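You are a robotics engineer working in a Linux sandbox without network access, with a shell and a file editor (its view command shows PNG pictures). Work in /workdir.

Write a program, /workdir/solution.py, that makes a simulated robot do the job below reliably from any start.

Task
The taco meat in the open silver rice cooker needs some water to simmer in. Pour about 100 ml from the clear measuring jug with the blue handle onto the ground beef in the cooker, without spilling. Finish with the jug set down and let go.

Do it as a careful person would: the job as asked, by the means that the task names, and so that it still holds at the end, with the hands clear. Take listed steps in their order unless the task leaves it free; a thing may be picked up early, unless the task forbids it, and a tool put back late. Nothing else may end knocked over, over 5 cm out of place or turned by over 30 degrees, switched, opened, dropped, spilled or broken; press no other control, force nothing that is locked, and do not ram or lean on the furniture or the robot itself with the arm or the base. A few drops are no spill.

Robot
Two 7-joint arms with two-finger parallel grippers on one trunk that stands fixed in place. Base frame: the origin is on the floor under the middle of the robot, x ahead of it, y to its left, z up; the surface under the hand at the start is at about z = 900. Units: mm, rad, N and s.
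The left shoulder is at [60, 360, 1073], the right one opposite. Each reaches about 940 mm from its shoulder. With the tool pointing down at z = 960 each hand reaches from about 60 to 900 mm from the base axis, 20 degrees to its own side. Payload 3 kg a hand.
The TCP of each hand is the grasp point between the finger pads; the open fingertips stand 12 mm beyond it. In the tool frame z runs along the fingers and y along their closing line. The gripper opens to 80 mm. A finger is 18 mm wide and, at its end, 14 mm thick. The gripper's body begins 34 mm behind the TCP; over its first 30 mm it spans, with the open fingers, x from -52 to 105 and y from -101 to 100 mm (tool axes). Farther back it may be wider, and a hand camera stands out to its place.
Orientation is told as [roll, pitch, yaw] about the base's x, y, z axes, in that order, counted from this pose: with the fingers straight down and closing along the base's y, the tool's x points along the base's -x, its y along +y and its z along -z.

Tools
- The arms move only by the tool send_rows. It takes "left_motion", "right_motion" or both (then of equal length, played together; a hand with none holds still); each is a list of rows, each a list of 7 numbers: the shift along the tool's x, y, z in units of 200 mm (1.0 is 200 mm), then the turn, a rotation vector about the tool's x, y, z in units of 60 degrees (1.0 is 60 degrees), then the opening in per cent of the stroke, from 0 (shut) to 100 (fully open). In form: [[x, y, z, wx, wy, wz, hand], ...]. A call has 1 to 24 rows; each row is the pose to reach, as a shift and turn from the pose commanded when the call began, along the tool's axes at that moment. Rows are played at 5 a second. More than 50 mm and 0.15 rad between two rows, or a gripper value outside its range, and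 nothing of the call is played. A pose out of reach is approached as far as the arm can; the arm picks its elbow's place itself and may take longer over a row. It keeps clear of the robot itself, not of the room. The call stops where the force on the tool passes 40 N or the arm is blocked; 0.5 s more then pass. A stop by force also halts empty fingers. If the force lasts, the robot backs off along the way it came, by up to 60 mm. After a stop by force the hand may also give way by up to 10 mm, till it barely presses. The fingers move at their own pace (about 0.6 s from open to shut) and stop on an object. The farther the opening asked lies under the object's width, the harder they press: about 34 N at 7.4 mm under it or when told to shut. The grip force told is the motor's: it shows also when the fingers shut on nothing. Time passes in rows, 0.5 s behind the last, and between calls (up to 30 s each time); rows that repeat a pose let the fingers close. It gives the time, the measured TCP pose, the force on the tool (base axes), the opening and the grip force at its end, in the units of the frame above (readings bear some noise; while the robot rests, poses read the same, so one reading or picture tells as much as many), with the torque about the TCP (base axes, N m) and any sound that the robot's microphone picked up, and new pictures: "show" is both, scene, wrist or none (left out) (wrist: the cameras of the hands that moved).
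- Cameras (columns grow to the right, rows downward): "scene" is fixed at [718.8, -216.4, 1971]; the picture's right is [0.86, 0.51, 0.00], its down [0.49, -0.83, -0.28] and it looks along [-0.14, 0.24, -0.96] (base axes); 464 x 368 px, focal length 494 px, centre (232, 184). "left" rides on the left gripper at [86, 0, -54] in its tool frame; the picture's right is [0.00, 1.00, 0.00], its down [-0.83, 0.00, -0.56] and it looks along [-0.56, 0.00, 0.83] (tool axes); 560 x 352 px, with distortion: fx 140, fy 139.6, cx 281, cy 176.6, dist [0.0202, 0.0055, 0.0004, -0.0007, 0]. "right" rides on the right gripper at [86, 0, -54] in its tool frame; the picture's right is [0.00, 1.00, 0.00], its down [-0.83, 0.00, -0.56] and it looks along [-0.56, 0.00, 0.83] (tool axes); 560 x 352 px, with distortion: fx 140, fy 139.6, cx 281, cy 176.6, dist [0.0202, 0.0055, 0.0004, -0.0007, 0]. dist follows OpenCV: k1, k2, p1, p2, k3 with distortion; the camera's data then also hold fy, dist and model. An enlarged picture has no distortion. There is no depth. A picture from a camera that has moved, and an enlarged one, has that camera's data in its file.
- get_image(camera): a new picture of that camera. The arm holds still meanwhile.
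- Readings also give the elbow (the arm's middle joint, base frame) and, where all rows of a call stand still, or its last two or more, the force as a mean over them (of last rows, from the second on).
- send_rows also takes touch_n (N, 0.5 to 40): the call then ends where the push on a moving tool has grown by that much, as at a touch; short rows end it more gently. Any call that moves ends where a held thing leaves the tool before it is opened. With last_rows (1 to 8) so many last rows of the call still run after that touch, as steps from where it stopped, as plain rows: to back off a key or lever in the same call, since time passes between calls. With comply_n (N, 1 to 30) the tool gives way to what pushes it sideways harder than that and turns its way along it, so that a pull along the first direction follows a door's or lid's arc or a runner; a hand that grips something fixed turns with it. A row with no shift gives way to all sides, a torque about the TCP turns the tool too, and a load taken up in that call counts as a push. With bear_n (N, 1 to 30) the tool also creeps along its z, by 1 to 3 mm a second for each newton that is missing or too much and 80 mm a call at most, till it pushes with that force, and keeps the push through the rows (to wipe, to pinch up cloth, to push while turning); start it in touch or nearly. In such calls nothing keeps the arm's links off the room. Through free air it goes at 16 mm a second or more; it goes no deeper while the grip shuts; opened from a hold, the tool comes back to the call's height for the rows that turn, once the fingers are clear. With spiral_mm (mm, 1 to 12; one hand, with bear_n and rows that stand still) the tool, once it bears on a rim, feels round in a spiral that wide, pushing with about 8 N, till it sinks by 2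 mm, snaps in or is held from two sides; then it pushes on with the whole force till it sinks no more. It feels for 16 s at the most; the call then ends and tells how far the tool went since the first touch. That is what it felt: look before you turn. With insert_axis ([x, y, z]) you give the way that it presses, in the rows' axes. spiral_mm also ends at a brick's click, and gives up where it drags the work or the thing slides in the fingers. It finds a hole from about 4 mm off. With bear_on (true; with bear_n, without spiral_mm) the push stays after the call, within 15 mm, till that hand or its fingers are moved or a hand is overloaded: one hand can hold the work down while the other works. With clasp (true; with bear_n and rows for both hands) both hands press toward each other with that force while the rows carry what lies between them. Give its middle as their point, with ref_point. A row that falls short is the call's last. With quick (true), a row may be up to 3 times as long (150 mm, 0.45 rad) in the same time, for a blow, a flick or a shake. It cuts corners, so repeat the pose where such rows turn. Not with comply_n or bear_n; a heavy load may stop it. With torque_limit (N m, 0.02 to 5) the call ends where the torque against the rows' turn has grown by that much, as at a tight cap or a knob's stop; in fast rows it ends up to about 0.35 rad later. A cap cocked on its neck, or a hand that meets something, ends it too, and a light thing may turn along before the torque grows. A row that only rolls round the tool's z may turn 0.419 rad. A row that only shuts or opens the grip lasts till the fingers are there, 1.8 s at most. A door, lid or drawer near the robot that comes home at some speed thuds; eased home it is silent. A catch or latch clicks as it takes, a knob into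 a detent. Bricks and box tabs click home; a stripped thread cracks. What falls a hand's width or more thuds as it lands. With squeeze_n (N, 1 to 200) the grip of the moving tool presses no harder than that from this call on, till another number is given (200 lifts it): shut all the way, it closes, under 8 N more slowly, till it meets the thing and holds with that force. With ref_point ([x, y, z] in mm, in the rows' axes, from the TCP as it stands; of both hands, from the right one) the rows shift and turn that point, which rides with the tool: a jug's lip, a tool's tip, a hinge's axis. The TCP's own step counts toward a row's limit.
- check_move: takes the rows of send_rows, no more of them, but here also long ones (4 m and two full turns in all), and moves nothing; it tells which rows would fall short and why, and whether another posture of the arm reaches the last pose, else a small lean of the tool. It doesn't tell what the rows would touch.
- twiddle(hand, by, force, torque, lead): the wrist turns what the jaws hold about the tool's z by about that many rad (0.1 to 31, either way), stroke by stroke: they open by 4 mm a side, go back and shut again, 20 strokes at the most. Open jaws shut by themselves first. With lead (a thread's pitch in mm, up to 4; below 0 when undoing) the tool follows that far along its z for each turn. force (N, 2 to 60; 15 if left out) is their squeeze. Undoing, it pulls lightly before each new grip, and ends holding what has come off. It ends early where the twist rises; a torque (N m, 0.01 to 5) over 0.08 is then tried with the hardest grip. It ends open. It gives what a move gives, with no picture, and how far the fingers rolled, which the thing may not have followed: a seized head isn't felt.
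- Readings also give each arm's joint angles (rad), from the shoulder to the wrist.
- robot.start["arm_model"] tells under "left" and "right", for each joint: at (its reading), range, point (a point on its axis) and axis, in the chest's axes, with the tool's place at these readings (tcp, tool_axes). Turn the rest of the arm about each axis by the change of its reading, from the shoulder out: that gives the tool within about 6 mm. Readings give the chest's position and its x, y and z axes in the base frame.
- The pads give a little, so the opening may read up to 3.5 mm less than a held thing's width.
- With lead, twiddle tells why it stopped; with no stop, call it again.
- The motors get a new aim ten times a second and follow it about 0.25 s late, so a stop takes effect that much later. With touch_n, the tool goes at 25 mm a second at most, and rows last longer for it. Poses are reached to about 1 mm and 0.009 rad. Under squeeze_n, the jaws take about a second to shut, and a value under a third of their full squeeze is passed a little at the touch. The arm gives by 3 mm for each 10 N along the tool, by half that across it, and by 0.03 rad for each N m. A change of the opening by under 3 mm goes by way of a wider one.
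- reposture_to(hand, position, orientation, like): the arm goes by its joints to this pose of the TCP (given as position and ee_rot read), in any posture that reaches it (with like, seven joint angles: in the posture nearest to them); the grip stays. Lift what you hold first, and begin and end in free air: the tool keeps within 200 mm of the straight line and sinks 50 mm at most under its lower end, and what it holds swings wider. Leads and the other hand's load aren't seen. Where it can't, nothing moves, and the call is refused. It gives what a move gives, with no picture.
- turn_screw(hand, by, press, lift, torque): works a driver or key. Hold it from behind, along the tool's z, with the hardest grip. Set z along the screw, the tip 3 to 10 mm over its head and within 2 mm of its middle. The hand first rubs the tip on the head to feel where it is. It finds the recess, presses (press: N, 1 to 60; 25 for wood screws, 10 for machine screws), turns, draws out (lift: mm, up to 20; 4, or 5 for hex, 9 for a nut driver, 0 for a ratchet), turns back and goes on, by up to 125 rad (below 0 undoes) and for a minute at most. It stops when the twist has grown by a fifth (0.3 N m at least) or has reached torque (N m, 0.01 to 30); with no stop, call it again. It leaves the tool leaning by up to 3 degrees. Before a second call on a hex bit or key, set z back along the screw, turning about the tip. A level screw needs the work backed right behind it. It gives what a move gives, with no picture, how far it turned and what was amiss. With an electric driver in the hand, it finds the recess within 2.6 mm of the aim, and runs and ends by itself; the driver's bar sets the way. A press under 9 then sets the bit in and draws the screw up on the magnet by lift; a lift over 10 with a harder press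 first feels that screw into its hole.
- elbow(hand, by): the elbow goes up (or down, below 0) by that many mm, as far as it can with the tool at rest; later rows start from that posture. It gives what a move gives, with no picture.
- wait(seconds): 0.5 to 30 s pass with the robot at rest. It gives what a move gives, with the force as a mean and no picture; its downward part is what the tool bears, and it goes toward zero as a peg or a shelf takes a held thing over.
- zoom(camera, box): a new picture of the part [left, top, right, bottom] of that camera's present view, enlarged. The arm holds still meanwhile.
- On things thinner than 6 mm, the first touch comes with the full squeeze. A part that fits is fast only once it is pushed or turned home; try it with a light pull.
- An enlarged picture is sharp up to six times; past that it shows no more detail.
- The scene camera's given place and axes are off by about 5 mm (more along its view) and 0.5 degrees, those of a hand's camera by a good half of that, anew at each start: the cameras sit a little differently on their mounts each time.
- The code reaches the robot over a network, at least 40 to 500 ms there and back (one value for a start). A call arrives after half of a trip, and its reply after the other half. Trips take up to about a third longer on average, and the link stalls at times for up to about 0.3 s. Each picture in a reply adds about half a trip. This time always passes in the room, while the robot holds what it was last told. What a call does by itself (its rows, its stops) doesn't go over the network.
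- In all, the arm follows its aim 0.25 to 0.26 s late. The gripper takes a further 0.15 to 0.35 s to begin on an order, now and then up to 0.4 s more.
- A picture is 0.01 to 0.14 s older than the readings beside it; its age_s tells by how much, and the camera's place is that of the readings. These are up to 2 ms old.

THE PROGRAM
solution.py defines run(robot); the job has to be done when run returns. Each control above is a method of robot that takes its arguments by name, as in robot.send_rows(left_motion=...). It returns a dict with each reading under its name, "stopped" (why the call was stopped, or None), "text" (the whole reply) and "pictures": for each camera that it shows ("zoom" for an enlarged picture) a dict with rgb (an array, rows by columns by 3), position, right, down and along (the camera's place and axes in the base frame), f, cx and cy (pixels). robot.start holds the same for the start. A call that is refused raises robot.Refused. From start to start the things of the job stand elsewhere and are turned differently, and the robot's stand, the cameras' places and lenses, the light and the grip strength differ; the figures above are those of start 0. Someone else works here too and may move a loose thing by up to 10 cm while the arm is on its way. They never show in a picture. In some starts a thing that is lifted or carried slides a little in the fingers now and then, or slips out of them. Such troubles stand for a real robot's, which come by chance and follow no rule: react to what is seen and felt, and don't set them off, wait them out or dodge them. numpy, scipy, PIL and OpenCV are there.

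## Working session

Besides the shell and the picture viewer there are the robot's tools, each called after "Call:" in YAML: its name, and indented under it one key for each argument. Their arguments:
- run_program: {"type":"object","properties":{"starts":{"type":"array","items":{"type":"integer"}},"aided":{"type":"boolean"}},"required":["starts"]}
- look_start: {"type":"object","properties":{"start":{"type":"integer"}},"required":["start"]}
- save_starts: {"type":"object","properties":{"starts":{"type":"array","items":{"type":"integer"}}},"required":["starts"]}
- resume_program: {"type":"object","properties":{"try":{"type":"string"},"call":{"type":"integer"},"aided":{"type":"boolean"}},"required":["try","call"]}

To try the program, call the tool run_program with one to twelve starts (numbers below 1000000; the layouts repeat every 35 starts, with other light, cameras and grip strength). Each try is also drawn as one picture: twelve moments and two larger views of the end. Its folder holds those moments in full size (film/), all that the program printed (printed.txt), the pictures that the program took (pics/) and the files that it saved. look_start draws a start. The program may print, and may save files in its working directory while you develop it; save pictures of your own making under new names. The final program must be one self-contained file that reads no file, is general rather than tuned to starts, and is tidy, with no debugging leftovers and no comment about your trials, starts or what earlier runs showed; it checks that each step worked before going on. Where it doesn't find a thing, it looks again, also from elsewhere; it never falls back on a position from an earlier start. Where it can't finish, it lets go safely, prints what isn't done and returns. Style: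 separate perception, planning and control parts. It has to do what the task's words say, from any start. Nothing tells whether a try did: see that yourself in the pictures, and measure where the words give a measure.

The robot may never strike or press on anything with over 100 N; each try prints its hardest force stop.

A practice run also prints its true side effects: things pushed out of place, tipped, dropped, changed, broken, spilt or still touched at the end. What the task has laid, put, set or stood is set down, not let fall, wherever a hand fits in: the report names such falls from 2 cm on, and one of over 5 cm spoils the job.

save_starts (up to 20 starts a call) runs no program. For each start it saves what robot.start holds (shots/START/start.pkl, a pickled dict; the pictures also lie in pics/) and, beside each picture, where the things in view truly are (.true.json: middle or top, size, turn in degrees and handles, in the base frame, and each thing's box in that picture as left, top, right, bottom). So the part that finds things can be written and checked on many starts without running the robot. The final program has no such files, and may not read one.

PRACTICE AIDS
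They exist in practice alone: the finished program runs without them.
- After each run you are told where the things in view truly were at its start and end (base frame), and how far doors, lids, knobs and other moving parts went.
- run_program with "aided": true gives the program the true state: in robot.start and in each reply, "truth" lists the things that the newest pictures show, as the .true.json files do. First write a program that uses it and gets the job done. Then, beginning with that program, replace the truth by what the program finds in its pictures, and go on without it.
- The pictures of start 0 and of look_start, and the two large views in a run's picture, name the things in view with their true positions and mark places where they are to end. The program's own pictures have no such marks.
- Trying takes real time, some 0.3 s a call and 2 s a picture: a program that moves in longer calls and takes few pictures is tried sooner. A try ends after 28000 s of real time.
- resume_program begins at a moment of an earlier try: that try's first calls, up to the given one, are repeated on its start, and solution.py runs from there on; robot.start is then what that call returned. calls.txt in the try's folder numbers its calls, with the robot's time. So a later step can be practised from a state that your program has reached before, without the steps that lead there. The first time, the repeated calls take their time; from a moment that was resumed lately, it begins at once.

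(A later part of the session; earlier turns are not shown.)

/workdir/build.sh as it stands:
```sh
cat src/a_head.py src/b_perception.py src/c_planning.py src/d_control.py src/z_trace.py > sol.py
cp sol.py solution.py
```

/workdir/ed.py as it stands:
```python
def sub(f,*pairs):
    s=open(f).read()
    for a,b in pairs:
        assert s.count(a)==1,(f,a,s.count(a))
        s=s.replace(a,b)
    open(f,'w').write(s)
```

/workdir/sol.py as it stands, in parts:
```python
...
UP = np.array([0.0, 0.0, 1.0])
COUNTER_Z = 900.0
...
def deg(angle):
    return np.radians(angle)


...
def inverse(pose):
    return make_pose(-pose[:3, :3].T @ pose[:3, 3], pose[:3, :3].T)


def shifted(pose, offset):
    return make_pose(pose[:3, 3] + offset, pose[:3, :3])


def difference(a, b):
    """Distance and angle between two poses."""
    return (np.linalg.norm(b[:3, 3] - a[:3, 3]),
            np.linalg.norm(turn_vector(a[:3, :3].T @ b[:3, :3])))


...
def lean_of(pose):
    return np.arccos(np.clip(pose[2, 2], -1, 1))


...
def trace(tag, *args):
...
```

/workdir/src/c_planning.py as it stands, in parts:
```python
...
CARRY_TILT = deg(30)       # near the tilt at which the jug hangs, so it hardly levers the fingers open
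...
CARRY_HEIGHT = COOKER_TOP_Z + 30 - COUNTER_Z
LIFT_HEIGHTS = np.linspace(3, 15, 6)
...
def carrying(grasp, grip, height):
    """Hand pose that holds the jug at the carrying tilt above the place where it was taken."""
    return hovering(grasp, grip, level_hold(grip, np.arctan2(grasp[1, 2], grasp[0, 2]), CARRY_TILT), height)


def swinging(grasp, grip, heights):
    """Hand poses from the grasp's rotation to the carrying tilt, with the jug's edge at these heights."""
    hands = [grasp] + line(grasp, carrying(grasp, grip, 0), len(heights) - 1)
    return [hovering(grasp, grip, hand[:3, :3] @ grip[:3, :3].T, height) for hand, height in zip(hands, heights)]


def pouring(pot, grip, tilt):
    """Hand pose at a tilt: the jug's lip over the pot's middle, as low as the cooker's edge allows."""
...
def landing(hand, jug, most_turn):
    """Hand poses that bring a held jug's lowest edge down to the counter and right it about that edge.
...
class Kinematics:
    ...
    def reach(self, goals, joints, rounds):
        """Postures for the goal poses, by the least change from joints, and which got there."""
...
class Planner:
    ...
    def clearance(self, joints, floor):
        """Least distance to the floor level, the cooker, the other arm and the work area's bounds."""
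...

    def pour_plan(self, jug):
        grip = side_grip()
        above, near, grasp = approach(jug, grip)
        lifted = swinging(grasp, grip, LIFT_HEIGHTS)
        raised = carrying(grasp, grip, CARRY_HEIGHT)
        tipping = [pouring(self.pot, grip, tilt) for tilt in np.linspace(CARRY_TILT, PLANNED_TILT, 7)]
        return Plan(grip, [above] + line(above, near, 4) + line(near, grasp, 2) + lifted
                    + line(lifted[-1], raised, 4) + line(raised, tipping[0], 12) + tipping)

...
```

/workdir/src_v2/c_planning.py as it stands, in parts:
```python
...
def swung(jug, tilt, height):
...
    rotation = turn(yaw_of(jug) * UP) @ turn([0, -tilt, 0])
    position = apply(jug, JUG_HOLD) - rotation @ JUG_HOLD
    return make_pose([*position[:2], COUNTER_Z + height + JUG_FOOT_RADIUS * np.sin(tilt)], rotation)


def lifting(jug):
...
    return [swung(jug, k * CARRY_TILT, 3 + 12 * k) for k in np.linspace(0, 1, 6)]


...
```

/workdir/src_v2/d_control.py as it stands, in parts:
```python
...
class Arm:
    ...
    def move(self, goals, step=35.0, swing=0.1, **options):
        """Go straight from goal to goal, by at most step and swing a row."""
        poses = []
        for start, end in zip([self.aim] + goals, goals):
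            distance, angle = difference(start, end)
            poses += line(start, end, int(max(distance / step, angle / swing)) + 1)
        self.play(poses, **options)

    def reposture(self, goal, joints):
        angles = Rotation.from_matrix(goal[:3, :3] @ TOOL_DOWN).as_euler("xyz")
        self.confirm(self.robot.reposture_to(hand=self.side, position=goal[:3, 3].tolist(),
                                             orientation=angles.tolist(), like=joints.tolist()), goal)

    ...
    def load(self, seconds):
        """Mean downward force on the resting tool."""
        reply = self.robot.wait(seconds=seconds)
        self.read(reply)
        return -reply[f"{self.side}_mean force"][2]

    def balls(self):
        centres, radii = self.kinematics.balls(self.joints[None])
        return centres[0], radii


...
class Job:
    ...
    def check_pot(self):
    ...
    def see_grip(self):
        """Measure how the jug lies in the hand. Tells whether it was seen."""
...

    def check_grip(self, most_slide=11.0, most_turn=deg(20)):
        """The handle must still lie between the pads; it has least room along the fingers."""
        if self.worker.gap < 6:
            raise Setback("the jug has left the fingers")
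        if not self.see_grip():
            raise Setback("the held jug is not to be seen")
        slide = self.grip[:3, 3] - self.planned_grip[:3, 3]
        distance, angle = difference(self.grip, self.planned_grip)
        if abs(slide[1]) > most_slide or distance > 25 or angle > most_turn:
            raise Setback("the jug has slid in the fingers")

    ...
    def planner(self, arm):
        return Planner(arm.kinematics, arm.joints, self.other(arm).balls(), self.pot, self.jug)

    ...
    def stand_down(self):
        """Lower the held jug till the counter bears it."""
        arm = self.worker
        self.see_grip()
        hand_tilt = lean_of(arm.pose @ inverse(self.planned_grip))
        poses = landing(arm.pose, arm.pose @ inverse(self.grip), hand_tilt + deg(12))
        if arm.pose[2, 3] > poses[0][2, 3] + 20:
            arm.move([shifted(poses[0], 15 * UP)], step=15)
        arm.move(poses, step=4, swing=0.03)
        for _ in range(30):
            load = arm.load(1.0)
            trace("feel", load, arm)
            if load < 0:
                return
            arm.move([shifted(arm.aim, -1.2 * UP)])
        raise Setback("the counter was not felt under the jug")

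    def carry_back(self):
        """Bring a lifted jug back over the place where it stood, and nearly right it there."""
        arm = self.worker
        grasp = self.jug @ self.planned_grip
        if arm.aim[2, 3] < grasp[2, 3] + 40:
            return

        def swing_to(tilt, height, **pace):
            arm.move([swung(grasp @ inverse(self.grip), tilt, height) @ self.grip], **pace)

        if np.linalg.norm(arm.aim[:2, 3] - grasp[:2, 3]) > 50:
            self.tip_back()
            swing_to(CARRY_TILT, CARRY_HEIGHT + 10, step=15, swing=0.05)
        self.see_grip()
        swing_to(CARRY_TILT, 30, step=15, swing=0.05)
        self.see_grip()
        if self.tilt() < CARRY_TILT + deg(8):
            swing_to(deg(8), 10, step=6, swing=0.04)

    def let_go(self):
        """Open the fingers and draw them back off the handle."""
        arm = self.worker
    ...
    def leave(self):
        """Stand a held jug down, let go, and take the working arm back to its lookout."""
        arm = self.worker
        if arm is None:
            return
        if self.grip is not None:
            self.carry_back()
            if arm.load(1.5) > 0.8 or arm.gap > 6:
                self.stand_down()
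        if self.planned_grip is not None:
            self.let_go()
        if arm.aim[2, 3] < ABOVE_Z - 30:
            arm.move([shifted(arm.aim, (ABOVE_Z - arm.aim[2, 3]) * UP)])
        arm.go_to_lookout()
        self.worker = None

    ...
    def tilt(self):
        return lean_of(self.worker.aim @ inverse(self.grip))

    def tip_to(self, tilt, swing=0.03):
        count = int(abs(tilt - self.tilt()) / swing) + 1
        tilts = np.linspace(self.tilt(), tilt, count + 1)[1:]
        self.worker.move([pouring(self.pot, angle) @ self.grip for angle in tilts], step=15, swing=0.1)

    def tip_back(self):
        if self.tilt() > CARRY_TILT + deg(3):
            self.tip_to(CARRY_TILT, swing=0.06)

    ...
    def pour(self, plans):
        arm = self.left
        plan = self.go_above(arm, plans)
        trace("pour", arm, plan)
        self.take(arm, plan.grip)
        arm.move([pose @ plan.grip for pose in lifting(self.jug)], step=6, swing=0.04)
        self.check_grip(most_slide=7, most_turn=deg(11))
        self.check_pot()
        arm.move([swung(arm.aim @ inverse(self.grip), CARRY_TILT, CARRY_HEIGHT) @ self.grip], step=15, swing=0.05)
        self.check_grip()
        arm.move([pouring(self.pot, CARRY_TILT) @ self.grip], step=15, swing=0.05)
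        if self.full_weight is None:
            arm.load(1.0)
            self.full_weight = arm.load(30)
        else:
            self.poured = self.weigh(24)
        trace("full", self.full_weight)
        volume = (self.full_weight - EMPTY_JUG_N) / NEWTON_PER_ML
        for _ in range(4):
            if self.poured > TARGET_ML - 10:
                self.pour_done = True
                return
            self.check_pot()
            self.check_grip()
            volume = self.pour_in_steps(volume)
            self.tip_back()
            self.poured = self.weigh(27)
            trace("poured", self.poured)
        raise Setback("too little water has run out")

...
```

```bash
cd /workdir && cat src/b_perception.py
```

```text
# ======================================================================================
# Perception
# ======================================================================================

CELL = 2.5                                   # size of a cell in the maps seen from above
MAP_X = np.arange(150.0, 1150.0, CELL)
MAP_Y = np.arange(-650.0, 650.0, CELL)


class View:
    """A picture with the place and lens of its camera."""

    def __init__(self, camera, picture):
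        self.camera = camera
        self.rgb = np.asarray(picture["rgb"], np.float32)[..., :3]
        self.origin = np.array(picture["position"], float)
        self.axes = np.array([picture["right"], picture["down"], picture["along"]], float)
        self.focal = np.array([picture["f"], picture.get("fy") or picture["f"]], float)
        self.centre = np.array([picture["cx"], picture["cy"]], float)
        self.dist = np.zeros(5) if picture.get("dist") is None else np.array(picture["dist"])

    @cached_property
    def log_rgb(self):
        return np.log(self.rgb + 12)

    @cached_property
    def blue(self):
        return self.log_rgb[..., 2] - self.log_rgb[..., :2].mean(2)

    @cached_property
    def grey(self):
        return self.log_rgb.mean(2)

    @cached_property
    def brown(self):
        red, green, blue = np.moveaxis(cv2.GaussianBlur(self.log_rgb, (0, 0), 1.0), 2, 0)
        return (np.clip((red - green - 0.1) / 0.2, 0, 1) * np.clip((red - blue - 0.3) / 0.3, 0, 1))

    def mount_error(self, distance=700.0):
        """How far off the camera's given place and axes may put a thing at that distance."""
        return np.hypot(1.5, 0.005 * distance) * (1.8 if self.camera == "scene" else 1.0)

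    def project(self, points):
        """Pixels of base-frame points; those behind the camera land far off the picture."""
        local = (np.asarray(points, float) - self.origin) @ self.axes.T
        ahead = local[..., 2] > 0.25 * np.linalg.norm(local, axis=-1)
        depth = np.where(ahead, local[..., 2], 1e6)
        x, y = local[..., 0] / depth, local[..., 1] / depth
        k1, k2, p1, p2, k3 = self.dist
        r2 = x * x + y * y
        gain = 1 + r2 * (k1 + r2 * (k2 + r2 * k3))
        bent = np.stack([x * gain + 2 * p1 * x * y + p2 * (r2 + 2 * x * x),
                         y * gain + p1 * (r2 + 2 * y * y) + 2 * p2 * x * y], -1)
        return np.where(ahead[..., None], self.centre + self.focal * bent, -1e4)

    def sample(self, image, points):
        """Values of the image at a grid of base-frame points, and which of them are in view."""
        pixels = self.project(points).astype(np.float32)
        height, width = image.shape
        inside = np.all((pixels >= 0) & (pixels <= (width - 1, height - 1)), -1)
        values = cv2.remap(image, pixels, None, cv2.INTER_LINEAR, borderMode=cv2.BORDER_REPLICATE)
        return values, inside

    def from_above(self, image, z):
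        x, y = np.meshgrid(MAP_X, MAP_Y, indexing="ij")
        return self.sample(image, np.stack([x, y, np.full_like(x, z)], -1))

    def box_round(self, point, radius):
        """Pixel box round a ball, or None where that is out of view."""
        u, v = self.project(point)
        height, width = self.rgb.shape[:2]
        if not (0 <= u < width and 0 <= v < height):
            return None
        half = radius * self.focal[0] / ((point - self.origin) @ self.axes[2])
        return [int(max(0, u - half)), int(max(0, v - half)),
                int(min(width, u + half)), int(min(height, v + half))]


def band_mean(values, inside, inner, outer):
    """For each map cell, the mean of a map over the part of a ring round it that is in view."""
    reach = np.arange(-int(outer / CELL) - 1, int(outer / CELL) + 2) * CELL
    radius = np.hypot(*np.meshgrid(reach, reach))
    kernel = ((radius >= inner) & (radius <= outer)).astype(np.float32)
    kernel /= kernel.sum()
    share = cv2.filter2D(inside.astype(np.float32), -1, kernel, borderType=cv2.BORDER_CONSTANT)
    total = cv2.filter2D(values * inside, -1, kernel, borderType=cv2.BORDER_CONSTANT)
    return total / np.maximum(share, 1e-3), share


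def strongest_cells(score, count, apart):
    score = score.copy()
    cells = []
    for _ in range(count):
        i, j = np.unravel_index(score.argmax(), score.shape)
        cells.append((i, j))
        n = int(apart / CELL)
        score[max(0, i - n):i + n + 1, max(0, j - n):j + n + 1] = -np.inf
    return cells


def spread(score, reach):
    size = 2 * int(reach / CELL) + 1
    return cv2.dilate(score, cv2.getStructuringElement(cv2.MORPH_ELLIPSE, (size, size)))


# ---- The jug: its blue rim, foot ring and handle are matched as thin tubes ----

def jug_tubes():
    """Points, tangents, tube radii and part names along the jug's blue parts."""
    angles = deg(np.arange(4, 360, 8))
    round_part = angles[np.abs(wrap(angles + np.pi / 2)) > deg(24)]    # the rim bulges toward -y
    lengths = np.r_[0, np.cumsum(np.linalg.norm(np.diff(JUG_HANDLE, axis=0), axis=1))]

    def handle(along):
        return np.c_[np.interp(along, lengths, JUG_HANDLE[:, 0]), np.zeros(len(along)),
                     np.interp(along, lengths, JUG_HANDLE[:, 1])]

    along = np.arange(3, lengths[-1] - 3, 4.0)
    parts = [("rim", ring(JUG_RIM_RADIUS, JUG_HEIGHT - 1, round_part),
              ring(1, 0, round_part + np.pi / 2), 1.5),
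             ("foot", ring(JUG_FOOT_RADIUS, 1.5, angles), ring(1, 0, angles + np.pi / 2), 1.5),
             ("handle", handle(along), handle(along + 3) - handle(along - 3), JUG_HANDLE_RADIUS)]
    tangents = np.vstack([part[2] for part in parts])
    return (np.vstack([part[1] for part in parts]),
            tangents / np.linalg.norm(tangents, axis=1, keepdims=True),
            np.concatenate([np.full(len(part[1]), part[3]) for part in parts]),
            np.concatenate([np.full(len(part[1]), part[0]) for part in parts]))


TUBE_POINTS, TUBE_TANGENTS, TUBE_RADII, TUBE_PARTS = jug_tubes()


@dataclass
class JugFit:
    pose: np.ndarray
    rim: float          # share of the rim that shows where the pose puts it, in the best view
    handle: float       # the same for the handle

    @property
    def good(self):
        return self.rim > 0.3 and self.handle > 0.3

    @property
    def score(self):
        return self.rim * self.handle


def find_ridges(view, pose, reach):
    """Look across each tube for a blue ridge.

    Gives the tubes' points, the directions across them, how far along these the ridges lie,
    and how sure each is.
    """
    points = apply(pose, TUBE_POINTS)
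    rays = points - view.origin
    distance = np.linalg.norm(rays, axis=1)
    across = np.cross(TUBE_TANGENTS @ pose[:3, :3].T, rays / distance[:, None])
    broadside = np.linalg.norm(across, axis=1)
    across /= np.maximum(broadside, 1e-6)[:, None]

    step = 0.5
    pixel = distance / view.focal[0]
    half = np.round(np.clip(np.maximum(TUBE_RADII, pixel), 0, 7) / step).astype(int)[:, None]
    flank = np.round(np.clip(1.5 * pixel, 2.5, 6) / step).astype(int)[:, None]
    shifts = np.arange(-int(reach / step), int(reach / step) + 1)
    middle = shifts[-1] + half.max() + flank.max()
    offsets = np.arange(-middle, middle + 1) * step
    profile, inside = view.sample(view.blue, points[:, None] + offsets[:, None] * across[:, None])
    sums = np.c_[np.zeros(len(points)), np.cumsum(np.minimum(profile, 1.0), axis=1)]

    def mean(first, last):
        ends = [np.take_along_axis(sums, middle + shifts + k, 1) for k in (first, last + 1)]
        return (ends[1] - ends[0]) / (last + 1 - first)

    core, left, right = mean(-half, half), mean(-half - flank, -half - 1), mean(half + 1, half + flank)
    response = core - 0.25 * (left + right) - 0.5 * np.maximum(left, right)
    best = (response * (1 - 0.3 * (shifts / shifts[-1]) ** 2)).argmax(1)
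    rows = np.arange(len(points))
    contrast = (core - np.maximum(left, right))[rows, best]
    sure = np.clip((contrast - 0.03) / 0.09, 0, 1) * inside[:, middle] * (broadside > 0.4)
    return points, across, shifts[best] * step, sure


def fit_jug(views, guess, upright=True, reaches=(12, 9, 6, 4, 3, 3)):
    """Fit the jug's pose to the views; each camera may be off by its mount's error."""
    pose = guess.copy()
    errors = np.zeros((len(views), 3))
    slack = [30, 30, 0.01, 1e-5, 1e-5, 0.5] if upright else [15, 15, 15, 0.25, 0.25, 0.25]
    distances = [np.linalg.norm(apply(pose, JUG_MIDDLE) - view.origin) for view in views]
    mounts = [view.mount_error(distance) for view, distance in zip(views, distances)]
    prior = 1 / np.r_[slack, np.repeat(mounts, 3)] ** 2
    for reach in reaches:
        pivot = apply(pose, JUG_MIDDLE)
        slopes, misses, weights = [], [], []
        for k, view in enumerate(views):
            points, across, miss, sure = find_ridges(view, shifted(pose, errors[k]), reach)
            slope = np.zeros((len(points), len(prior)))
            slope[:, :3] = slope[:, 6 + 3 * k:9 + 3 * k] = across
            slope[:, 3:6] = np.cross(points - pivot, across)
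            noise = 1.0 + distances[k] / view.focal[0]
            slopes.append(slope)
            misses.append(miss)
            weights.append(sure / noise ** 2)
        slope, miss, weight = np.vstack(slopes), np.concatenate(misses), np.concatenate(weights)
        pull = -prior * np.r_[np.zeros(6), errors.ravel()]
        change = np.zeros(len(prior))
        for softness in (reach, reach / 2, reach / 4, 1.0):
            robust = weight / (1 + ((miss - slope @ change) / softness) ** 2)
            change = np.linalg.solve((slope.T * robust) @ slope + np.diag(prior),
                                     slope.T @ (robust * miss) + pull)
        rotation = turn(change[3:6])
        pose = make_pose(pivot + change[:3] - rotation @ pivot, rotation) @ pose
        errors += change[6:].reshape(-1, 3)

    shares = {"rim": [], "handle": []}
    for view, error in zip(views, errors):
        _, _, miss, sure = find_ridges(view, shifted(pose, error), 4)
        for part, values in shares.items():
            values.append((sure * (np.abs(miss) <= 2))[TUBE_PARTS == part].mean())
    return JugFit(pose, max(shares["rim"]), max(shares["handle"]))


def handle_direction(views, centres):
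    """Yaw at which the handle covers the most blue; centres holds the rim's middle in each view."""
    yaws = deg(np.arange(0, 360, 3))
    handle = TUBE_POINTS[TUBE_PARTS == "handle"]
    score = np.zeros(len(yaws))
    for view, centre in zip(views, centres):
        points = np.array([apply(standing(centre, yaw), handle) for yaw in yaws])
        values, inside = view.sample(view.blue, points)
        if inside.any():
            score += (np.clip(values - np.median(values[inside]), 0, 0.6) * inside).mean(1)
    return yaws[score.argmax()]


def find_jug(views):
    """Search the whole counter for the standing jug. Gives its fit, or None."""
    maps = []
    for view in views:
        blue, inside = view.from_above(view.blue, COUNTER_Z + JUG_HEIGHT - 1)
        thin = cv2.morphologyEx(blue, cv2.MORPH_TOPHAT, np.ones((7, 7), np.uint8))
        thin = np.minimum(thin, 0.25)
        on, share = band_mean(thin, inside, JUG_RIM_RADIUS - 2, JUG_RIM_RADIUS + 2)
        off, _ = band_mean(thin, inside, JUG_RIM_RADIUS + 8, JUG_RIM_RADIUS + 16)
        maps.append(np.maximum(on - off, 0) * share)
    total = sum(spread(score, 2 * view.mount_error()) + 0.1 * score
                for view, score in zip(views, maps))
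    fits = []
    for i, j in strongest_cells(total, 4, 30):
        near = np.hypot(*np.meshgrid(MAP_X - MAP_X[i], MAP_Y - MAP_Y[j], indexing="ij")) < 18
        cells = [np.unravel_index((score * near + 1e-6 * near).argmax(), near.shape) for score in maps]
        centres = [(MAP_X[a], MAP_Y[b]) for a, b in cells]
        guess = standing((MAP_X[i], MAP_Y[j]), handle_direction(views, centres))
        fits.append(fit_jug(views, guess, reaches=(16, 12, 9, 6, 4, 3)))
    best = max(fits, key=lambda fit: fit.score)
    return best if best.good else None


# ---- The pot: brown beef inside a bright rim inside a dark ring ----

def find_pot(views):
    """Search the whole counter for the pot. Gives the middle of its rim, or None."""
    total = 0
    for view in views:
        grey, inside = view.from_above(view.grey, POT_RIM_Z)
        bright, share = band_mean(grey, inside, POT_RADIUS - 8, POT_RADIUS - 1)
        dark, _ = band_mean(grey, inside, POT_RADIUS + 4, POT_RADIUS + 14)
        rim_brown, _ = band_mean(*view.from_above(view.brown, POT_RIM_Z), POT_RADIUS - 5, POT_RADIUS + 12)
        beef, _ = band_mean(*view.from_above(view.brown, BEEF_Z), 0, 55)
        score = np.clip(bright - dark, 0, 1.5) * beef * (1 - rim_brown) * np.clip(4 * share - 1, 0, 1)
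        total = total + spread(score, view.mount_error()) + 0.1 * score
    for i, j in strongest_cells(total, 3, 30):
        if total[i, j] > 0.15:
            centre = fit_pot(views, np.array([MAP_X[i], MAP_Y[j], POT_RIM_Z]))
            if centre is not None:
                return centre
    return None


def fit_pot_rim(view, guess):
    """Middle of the rim's outer edge in one view, and the share of that edge that shows."""
    centre = guess.copy()
    outward = ring(1, 0, deg(np.arange(0, 360, 5)))
    rows = np.arange(len(outward))
    for reach in (20, 12, 8, 5):
        radii = POT_RADIUS + np.arange(-reach - 5, reach + 6)
        grey, inside = view.sample(view.grey, centre + radii[:, None] * outward[:, None])
        drop = -cv2.filter2D(grey, -1, np.array([[-1, -1, -1, -2, -2, 0, 2, 2, 1, 1, 1]]) / 7)[:, 5:-5]
        best = drop.argmax(1)
        miss = best - float(reach)
        sure = np.clip(drop[rows, best] / 0.5, 0, 1) * inside.all(1)
        change = np.zeros(2)
        for softness in (reach, reach / 2, 2.0, 2.0):
            weight = sure / (1 + ((miss - outward[:, :2] @ change) / softness) ** 2)
            change = np.linalg.solve((outward[:, :2].T * weight) @ outward[:, :2] + 0.1 * np.eye(2),
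                                     outward[:, :2].T @ (weight * miss))
        centre[:2] += change
    return centre, (sure * (np.abs(miss - outward[:, :2] @ change) <= 2.5)).mean()


def fit_pot(views, guess):
    """Middle of the pot's rim near a guess, as a weighted mean over the views, or None."""
    centres, weights = [], []
    for view in views:
        centre, share = fit_pot_rim(view, guess)
        if share > 0.4:
            distance = np.linalg.norm(guess - view.origin)
            slant = distance / abs(view.origin[2] - guess[2])
            noise = np.hypot(view.mount_error(distance), distance / view.focal[0]) * slant
            centres.append(centre)
            weights.append(share / noise ** 2)
    return np.average(centres, axis=0, weights=weights) if centres else None
```

```bash
cd /workdir && diff src_v2/c_planning.py src/c_planning.py; cat rep.py; cat rep2.py; cat t_plan2.py; ls runs | tail -30
```

```text
6c6,9
< POUR_YAW = deg(103)        # the handle points to the pouring arm's side, away from the open lid
---
> POUR_BEARING = deg(13)     # of the fingers: the jug is then on the left arm's side, away from the open lid
> FINGERS_RISE = deg(3)
> GRIP_DIP = deg(6)
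> GRIP_SKEW = deg(14)
9a13
> LIFT_HEIGHTS = np.linspace(3, 15, 6)
24c28
<     side = np.array([0, np.cos(deg(15)), np.sin(deg(15))])
---
>     side = np.array([0, np.cos(GRIP_DIP), np.sin(GRIP_DIP)])
26c30
<     cos, sin = np.cos(deg(28)), np.sin(deg(28))
---
>     cos, sin = np.cos(GRIP_SKEW), np.sin(GRIP_SKEW)
62,66c66,87
< def swung(jug, tilt, height):
<     """Pose of a jug tipped forward about its handle, its lowest edge at a height over the counter."""
<     rotation = turn(yaw_of(jug) * UP) @ turn([0, -tilt, 0])
<     position = apply(jug, JUG_HOLD) - rotation @ JUG_HOLD
<     return make_pose([*position[:2], COUNTER_Z + height + JUG_FOOT_RADIUS * np.sin(tilt)], rotation)
---
> def level_hold(grip, bearing, tilt):
>     """Rotation of a jug tipped about the fingers, which point along a bearing and never downward.
> 
>     The handle can't run off the fingertips then.
>     """
>     x, y, z = grip[2, :3]
>     share = (np.cos(tilt) - z * np.sin(FINGERS_RISE)) / (np.hypot(x, y) * np.cos(FINGERS_RISE))
>     roll = np.arctan2(x, y) + np.arccos(np.clip(share, -1, 1))
>     fingers = np.cos(FINGERS_RISE) * heading(bearing) + np.sin(FINGERS_RISE) * UP
>     return tool_rotation(fingers, heading(bearing + np.pi / 2)) @ turn([0, 0, roll]) @ grip[:3, :3].T
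> 
> 
> def hovering(grasp, grip, rotation, height):
>     """Hand pose straight above a grasp, for a jug with that rotation and its lowest edge at that height."""
>     offset = rotation @ grip[:3, 3]
>     z = COUNTER_Z + height + JUG_FOOT_RADIUS * np.sin(lean_of(rotation)) + offset[2]
>     return make_pose([*grasp[:2, 3], z], rotation @ grip[:3, :3])
> 
> 
> def carrying(grasp, grip, height):
>     """Hand pose that holds the jug at the carrying tilt above the place where it was taken."""
>     return hovering(grasp, grip, level_hold(grip, np.arctan2(grasp[1, 2], grasp[0, 2]), CARRY_TILT), height)
69,71c90,93
< def lifting(jug):
<     """Poses of a jug that tips to the carrying tilt as it leaves the counter."""
<     return [swung(jug, k * CARRY_TILT, 3 + 12 * k) for k in np.linspace(0, 1, 6)]
---
> def swinging(grasp, grip, heights):
>     """Hand poses from the grasp's rotation to the carrying tilt, with the jug's edge at these heights."""
>     hands = [grasp] + line(grasp, carrying(grasp, grip, 0), len(heights) - 1)
>     return [hovering(grasp, grip, hand[:3, :3] @ grip[:3, :3].T, height) for hand, height in zip(hands, heights)]
74,75c96,97
< def pouring(pot, tilt):
<     """Jug pose at a tilt: the lip over the pot's middle, as low as the cooker's edge allows."""
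---
> def pouring(pot, grip, tilt):
>     """Hand pose at a tilt: the jug's lip over the pot's middle, as low as the cooker's edge allows."""
79,81c101,105
<     lip = np.r_[pot[:2], COOKER_TOP_Z + 18 + rise] + short * heading(POUR_YAW)
<     rotation = turn(POUR_YAW * UP) @ turn([0, -tilt, 0])
<     return make_pose(lip - rotation @ [-60, 0, JUG_HEIGHT], rotation)
---
>     rotation = level_hold(grip, POUR_BEARING, tilt)
>     toward = heading(np.arctan2(rotation[1, 2], rotation[0, 2]))
>     lip = np.r_[pot[:2], COOKER_TOP_Z + 18 + rise] - short * toward
>     rim_middle = lip - JUG_RIM_RADIUS * (np.cos(tilt) * toward - np.sin(tilt) * UP)
>     return make_pose(rim_middle - JUG_HEIGHT * rotation[:, 2], rotation) @ grip
249,251c273,275
<         lifted = [pose @ grip for pose in lifting(jug)]
<         raised = swung(jug, CARRY_TILT, CARRY_HEIGHT) @ grip
<         tipping = [pouring(self.pot, tilt) @ grip for tilt in np.linspace(CARRY_TILT, PLANNED_TILT, 7)]
---
>         lifted = swinging(grasp, grip, LIFT_HEIGHTS)
>         raised = carrying(grasp, grip, CARRY_HEIGHT)
>         tipping = [pouring(self.pot, grip, tilt) for tilt in np.linspace(CARRY_TILT, PLANNED_TILT, 7)]
266c290
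<                 for yaw in range(135, 211, 15)]
---
>                 for yaw in range(105, 211, 15)]
import sys,glob,re,numpy as np
for d in sorted(glob.glob(f'runs/{sys.argv[1]}_*'),key=lambda d:int(d.split('start')[1])):
    L=open(d+'/trace.txt').read().splitlines()
    num=lambda s:[float(x) for x in re.findall(r'-?\d+\.?\d*(?:e-?\d+)?',s)]
    out=[];G=[]
    for l in L:
        w=l.split()
        if 'SETBACK' in l or 'STOP' in l or 'TEXT' in l: out.append('!'+l.strip().replace('; the commanded pose is now the measured one','')[:110]) if 'STOP' not in l else None
        elif w[2]=='turn': out.append('turn-'+w[3][0]+l.split('swing')[1].split()[0])
        elif w[2]=='pour': out.append('POUR')
        elif w[2]=='shut': out.append('gap'+w[-1])
        elif w[2]=='see_grip':
            g=num(l.split(' G ')[1].split('gap')[0]);rim=l.split('rim ')[1].split()[0]
            s='G(%.0f %.0f %.0f|%.0f %.0f %.0f)'%tuple(g[:6])+(f'rim{rim}' if float(rim)<0.7 else '')
            if not G or np.abs(np.array(g[:6])-G[-1]).max()>3.5 or float(rim)<0.7: out.append(s)
            G.append(np.array(g[:6]))
        elif w[2]=='full': out.append('W'+w[3])
        elif w[2]=='poured': out.append('=> '+w[3])
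        elif w[2]=='tilt': out.append('t'+w[4][:4])
    print(d.split('start')[1],' '.join(out))
import sys,re,numpy as np
num=lambda s:[float(x) for x in re.findall(r'-?\d+\.?\d*(?:e-?\d+)?',s)]
for d in sys.argv[1:]:
    out=[];on=False
    for l in open(f'runs/{d}/trace.txt'):
        w=l.split()
        if len(w)<3: continue
        if w[2]=='pour': on=True;out.append('POUR')
        if w[2]=='turn': on=False
        if on and w[2]=='see_grip':
            g=num(l.split(' G ')[1].split('TRUE')[0]);p=num(l.split('ypr')[1])[1]
            out.append(f'{w[1][1:].split(".")[0]}s@{-p:.0f}:y{g[1]:.1f},{g[3]:.0f},{g[5]:.0f}')
        if on and w[2] in('full','poured','SETBACK'): out.append(w[2])
    print(d,' '.join(out[:22]))
from t_plan import *
for s in range(35):
    jug,pot,K,Q,P=setup(s)
    t=time.time();d=P('left',jug).pours();st=P('left',jug).pouring_stands();t1=time.time()-t
    out=f'{s} jug {jug[:2,3].round()} {np.degrees(yaw_of(jug)):.0f} direct {len(d)} stands {len(st)}'
    a='left' if jug[1,3]>-40 else 'right'
    t=time.time();pl=P(a,jug).turns(st);t2=time.time()-t
    out+=f' | {a} {len(pl)}'+(f' {pl[0].place.round()} to {np.degrees(wrap(yaw_of(jug)+pl[0].swing)):.0f} cam {pl[0].grip[0,0]:.0f}' if pl else '')
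    print(out,round(t1,1),round(t2,1))
016_start19
016_start22
016_start23
016_start25
016_start27
016_start4
016_start5
016_start9
017_start11
018_start9
019_start9
020_start9
021_start9
022_start9
023_start9
024_start13
024_start14
024_start16
024_start18
024_start2
024_start21
024_start24
024_start26
024_start28
024_start5
024_start6
024_start9
025_start14
025_start6
025_start9
```

```bash
cd /workdir && cat > /tmp/e.py <<'EOF'
from ed import sub
sub('src/c_planning.py',
('''    def pour_plan(self, jug):''',
'''    def can_follow(self, hands):
        joints = self.joints[None]
        for hand in hands:
            joints, reached = self.kinematics.reach(hand[None], joints, 5)
            if not reached[0] or self.clearance(joints, COUNTER_Z)[0] < 0:
                return False
        return True

    def landing_path(self, hand, jug, most_turn):
        """The landing in which the hand turns along as far as it has room to."""
        paths = [landing(hand, jug, share * most_turn) for share in (1.0, 0.75, 0.5, 0.25, 0.0)]
        return next((path for path in paths if self.can_follow(path)), paths[-1])

    def pour_plan(self, jug):'''))
sub('src/d_control.py',
('''    def reposture(self, goal, joints):''',
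'''    def move_till_touch(self, goals, **pace):
        """Like move, but meeting something only ends it."""
        try:
            self.move(goals, touch_n=10, **pace)
        except Setback:
            trace("touched", self)

    def reposture(self, goal, joints):'''),
('''    def balls(self):
        centres, radii = self.kinematics.balls(self.joints[None])''',
'''    def is_empty(self):
        return self.load(1.5) < 0.8 and self.gap < 6

    def balls(self):
        centres, radii = self.kinematics.balls(self.joints[None])'''),
('''most_slide=11.0, most_turn=deg(20)''','''most_slide=9.0, most_turn=deg(30)'''),
('''        poses = landing(arm.pose, arm.pose @ inverse(self.grip), hand_tilt + deg(12))
        if arm.pose[2, 3] > poses[0][2, 3] + 20:
            arm.move([shifted(poses[0], 15 * UP)], step=15)
        arm.move(poses, step=4, swing=0.03)
''','''        path = self.planner(arm).landing_path(arm.pose, arm.pose @ inverse(self.grip), hand_tilt + deg(12))
        trace("landing", np.degrees(lean_of(arm.pose @ inverse(self.grip))), np.degrees(difference(path[0], path[-1])[1]))
        arm.move_till_touch(path, step=4, swing=0.03)
'''),
('''            return

        def swing_to(tilt, height, **pace):
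            arm.move([swung(grasp @ inverse(self.grip), tilt, height) @ self.grip], **pace)

        if np.linalg.norm(arm.aim[:2, 3] - grasp[:2, 3]) > 50:
            self.tip_back()
            swing_to(CARRY_TILT, CARRY_HEIGHT + 10, step=15, swing=0.05)
        self.see_grip()
        swing_to(CARRY_TILT, 30, step=15, swing=0.05)
        self.see_grip()
        if self.tilt() < CARRY_TILT + deg(8):
            swing_to(deg(8), 10, step=6, swing=0.04)
''','''            return
        if np.linalg.norm(arm.aim[:2, 3] - grasp[:2, 3]) > 50:
            self.tip_back()
            arm.move([carrying(grasp, self.grip, CARRY_HEIGHT + 10)], step=15, swing=0.05)
        self.see_grip()
        arm.move([carrying(grasp, self.grip, 60)], step=15, swing=0.05)
        self.see_grip()
        if self.tilt() < CARRY_TILT + deg(8):
            arm.move_till_touch(swinging(grasp, self.grip, np.linspace(8, 20, 6))[::-1], step=6, swing=0.04)
'''),
('''        if self.grip is not None:
            self.carry_back()
            if arm.load(1.5) > 0.8 or arm.gap > 6:
                self.stand_down()
''','''        if self.grip is not None and not arm.is_empty():
            self.carry_back()
            if not arm.is_empty():
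                self.stand_down()
'''),
('''[pouring(self.pot, angle) @ self.grip for angle in tilts]''','''[pouring(self.pot, self.grip, angle) for angle in tilts]'''),
('''        arm.move([pose @ plan.grip for pose in lifting(self.jug)], step=6, swing=0.04)
        self.check_grip(most_slide=7, most_turn=deg(11))
        self.check_pot()
        arm.move([swung(arm.aim @ inverse(self.grip), CARRY_TILT, CARRY_HEIGHT) @ self.grip], step=15, swing=0.05)
        self.check_grip()
        arm.move([pouring(self.pot, CARRY_TILT) @ self.grip], step=15, swing=0.05)
''','''        grasp = self.jug @ plan.grip
        arm.move(swinging(grasp, plan.grip, LIFT_HEIGHTS), step=6, swing=0.04)
        self.check_grip(most_slide=7, most_turn=deg(15))
        self.check_pot()
        arm.move([carrying(grasp, self.grip, CARRY_HEIGHT)], step=15, swing=0.05)
        self.check_grip()
        arm.move([pouring(self.pot, self.grip, CARRY_TILT)], step=15, swing=0.05)
'''))
EOF
cp /tmp/e.py ./_e.py && python3 _e.py && rm _e.py && sh build.sh && python3 t_plan2.py
```

```text
0 jug [483. 104.] 70 direct 0 stands 21 | left 21 [519.  70.] to 120 cam 1 0.7 0.4
1 jug [ 440. -173.] -107 direct 0 stands 33 | right 38 [520.  20.] to 165 cam 1 0.8 0.5
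2 jug [488.  55.] -161 direct 1 stands 21 | left 40 [479.  70.] to 180 cam 1 0.6 0.4
3 jug [506. -67.] -10 direct 0 stands 34 | right 60 [520. -30.] to 120 cam -1 0.8 1.1
4 jug [461.  18.] -82 direct 0 stands 32 | left 29 [520.  70.] to -180 cam -1 0.7 0.6
5 jug [ 466. -116.] 43 direct 0 stands 33 | right 38 [520. -30.] to 120 cam -1 0.8 0.7
6 jug [329. 128.] 39 direct 0 stands 21 | left 28 [519.  70.] to 120 cam 1 0.6 0.5
7 jug [ 579. -132.] -168 direct 0 stands 33 | right 64 [560. -30.] to 135 cam -1 0.8 0.6
8 jug [396.  31.] -167 direct 0 stands 21 | left 40 [479.  70.] to -180 cam -1 0.6 0.4
9 jug [412.  82.] 106 direct 0 stands 32 | left 33 [520.  70.] to 120 cam 1 0.7 0.5
10 jug [366. -39.] 64 direct 0 stands 21 | left 23 [519. -30.] to 120 cam 1 0.6 0.4
11 jug [449. 117.] -84 direct 0 stands 33 | left 29 [520. 120.] to -165 cam -1 0.7 0.7
12 jug [365. 173.] 46 direct 0 stands 21 | left 28 [519.  70.] to 120 cam 1 0.5 0.4
13 jug [549.  85.] 77 direct 0 stands 33 | left 33 [560.  70.] to 120 cam 1 0.7 0.4
14 jug [465.  31.] 10 direct 0 stands 21 | left 35 [519.  20.] to 120 cam 1 0.6 0.6
15 jug [ 349. -318.] -70 direct 0 stands 23 | right 33 [519.  20.] to -180 cam 1 0.7 0.5
16 jug [ 491. -142.] 96 direct 1 stands 33 | right 60 [520. -30.] to 120 cam -1 0.8 0.5
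17 jug [387.  12.] 52 direct 0 stands 32 | left 34 [520.  20.] to 120 cam 1 0.7 0.5
18 jug [483. 133.] 122 direct 0 stands 21 | left 21 [519. 120.] to 135 cam 1 0.6 0.3
19 jug [ 479. -205.] -51 direct 0 stands 33 | right 58 [520. -30.] to 120 cam -1 0.7 1.0
20 jug [439.  52.] -24 direct 0 stands 21 | left 42 [479.  70.] to -180 cam -1 0.6 0.7
21 jug [474.  89.] 166 direct 1 stands 32 | left 57 [520.  70.] to 165 cam 1 0.7 0.6
22 jug [ 486. -123.] -115 direct 0 stands 33 | right 32 [520. -30.] to 135 cam 1 0.7 0.4
23 jug [346. 138.] 168 direct 0 stands 21 | left 40 [479. 120.] to 165 cam 1 0.6 0.5
24 jug [ 434. -164.] -39 direct 0 stands 34 | right 64 [520. -30.] to 120 cam -1 0.8 0.8
25 jug [ 487. -206.] 134 direct 0 stands 33 | right 64 [520. -30.] to 135 cam -1 0.8 0.7
26 jug [ 460. -163.] -96 direct 0 stands 34 | right 38 [560. -30.] to 150 cam 1 0.8 0.6
27 jug [520. 212.] -37 direct 0 stands 33 | left 58 [520. 120.] to -165 cam -1 0.7 1.2
28 jug [ 476. -106.] -112 direct 0 stands 34 | right 32 [520.  20.] to 165 cam 1 0.8 0.5
29 jug [439.  20.] -72 direct 0 stands 33 | left 33 [520.  70.] to -180 cam -1 0.8 0.8
30 jug [532. 180.] -94 direct 0 stands 32 | left 25 [520. 120.] to -165 cam -1 0.7 0.7
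31 jug [584. 119.] -78 direct 0 stands 33 | left 33 [560. 120.] to -180 cam -1 0.8 0.8
32 jug [ 501. -104.] -164 direct 0 stands 34 | right 66 [560. -30.] to 150 cam -1 0.8 0.8
33 jug [383.  22.] -59 direct 0 stands 33 | left 57 [520. 120.] to -165 cam -1 0.7 1.0
34 jug [ 535. -299.] -1 direct 0 stands 33 | right 58 [520. -30.] to 120 cam -1 0.8 1.0
```

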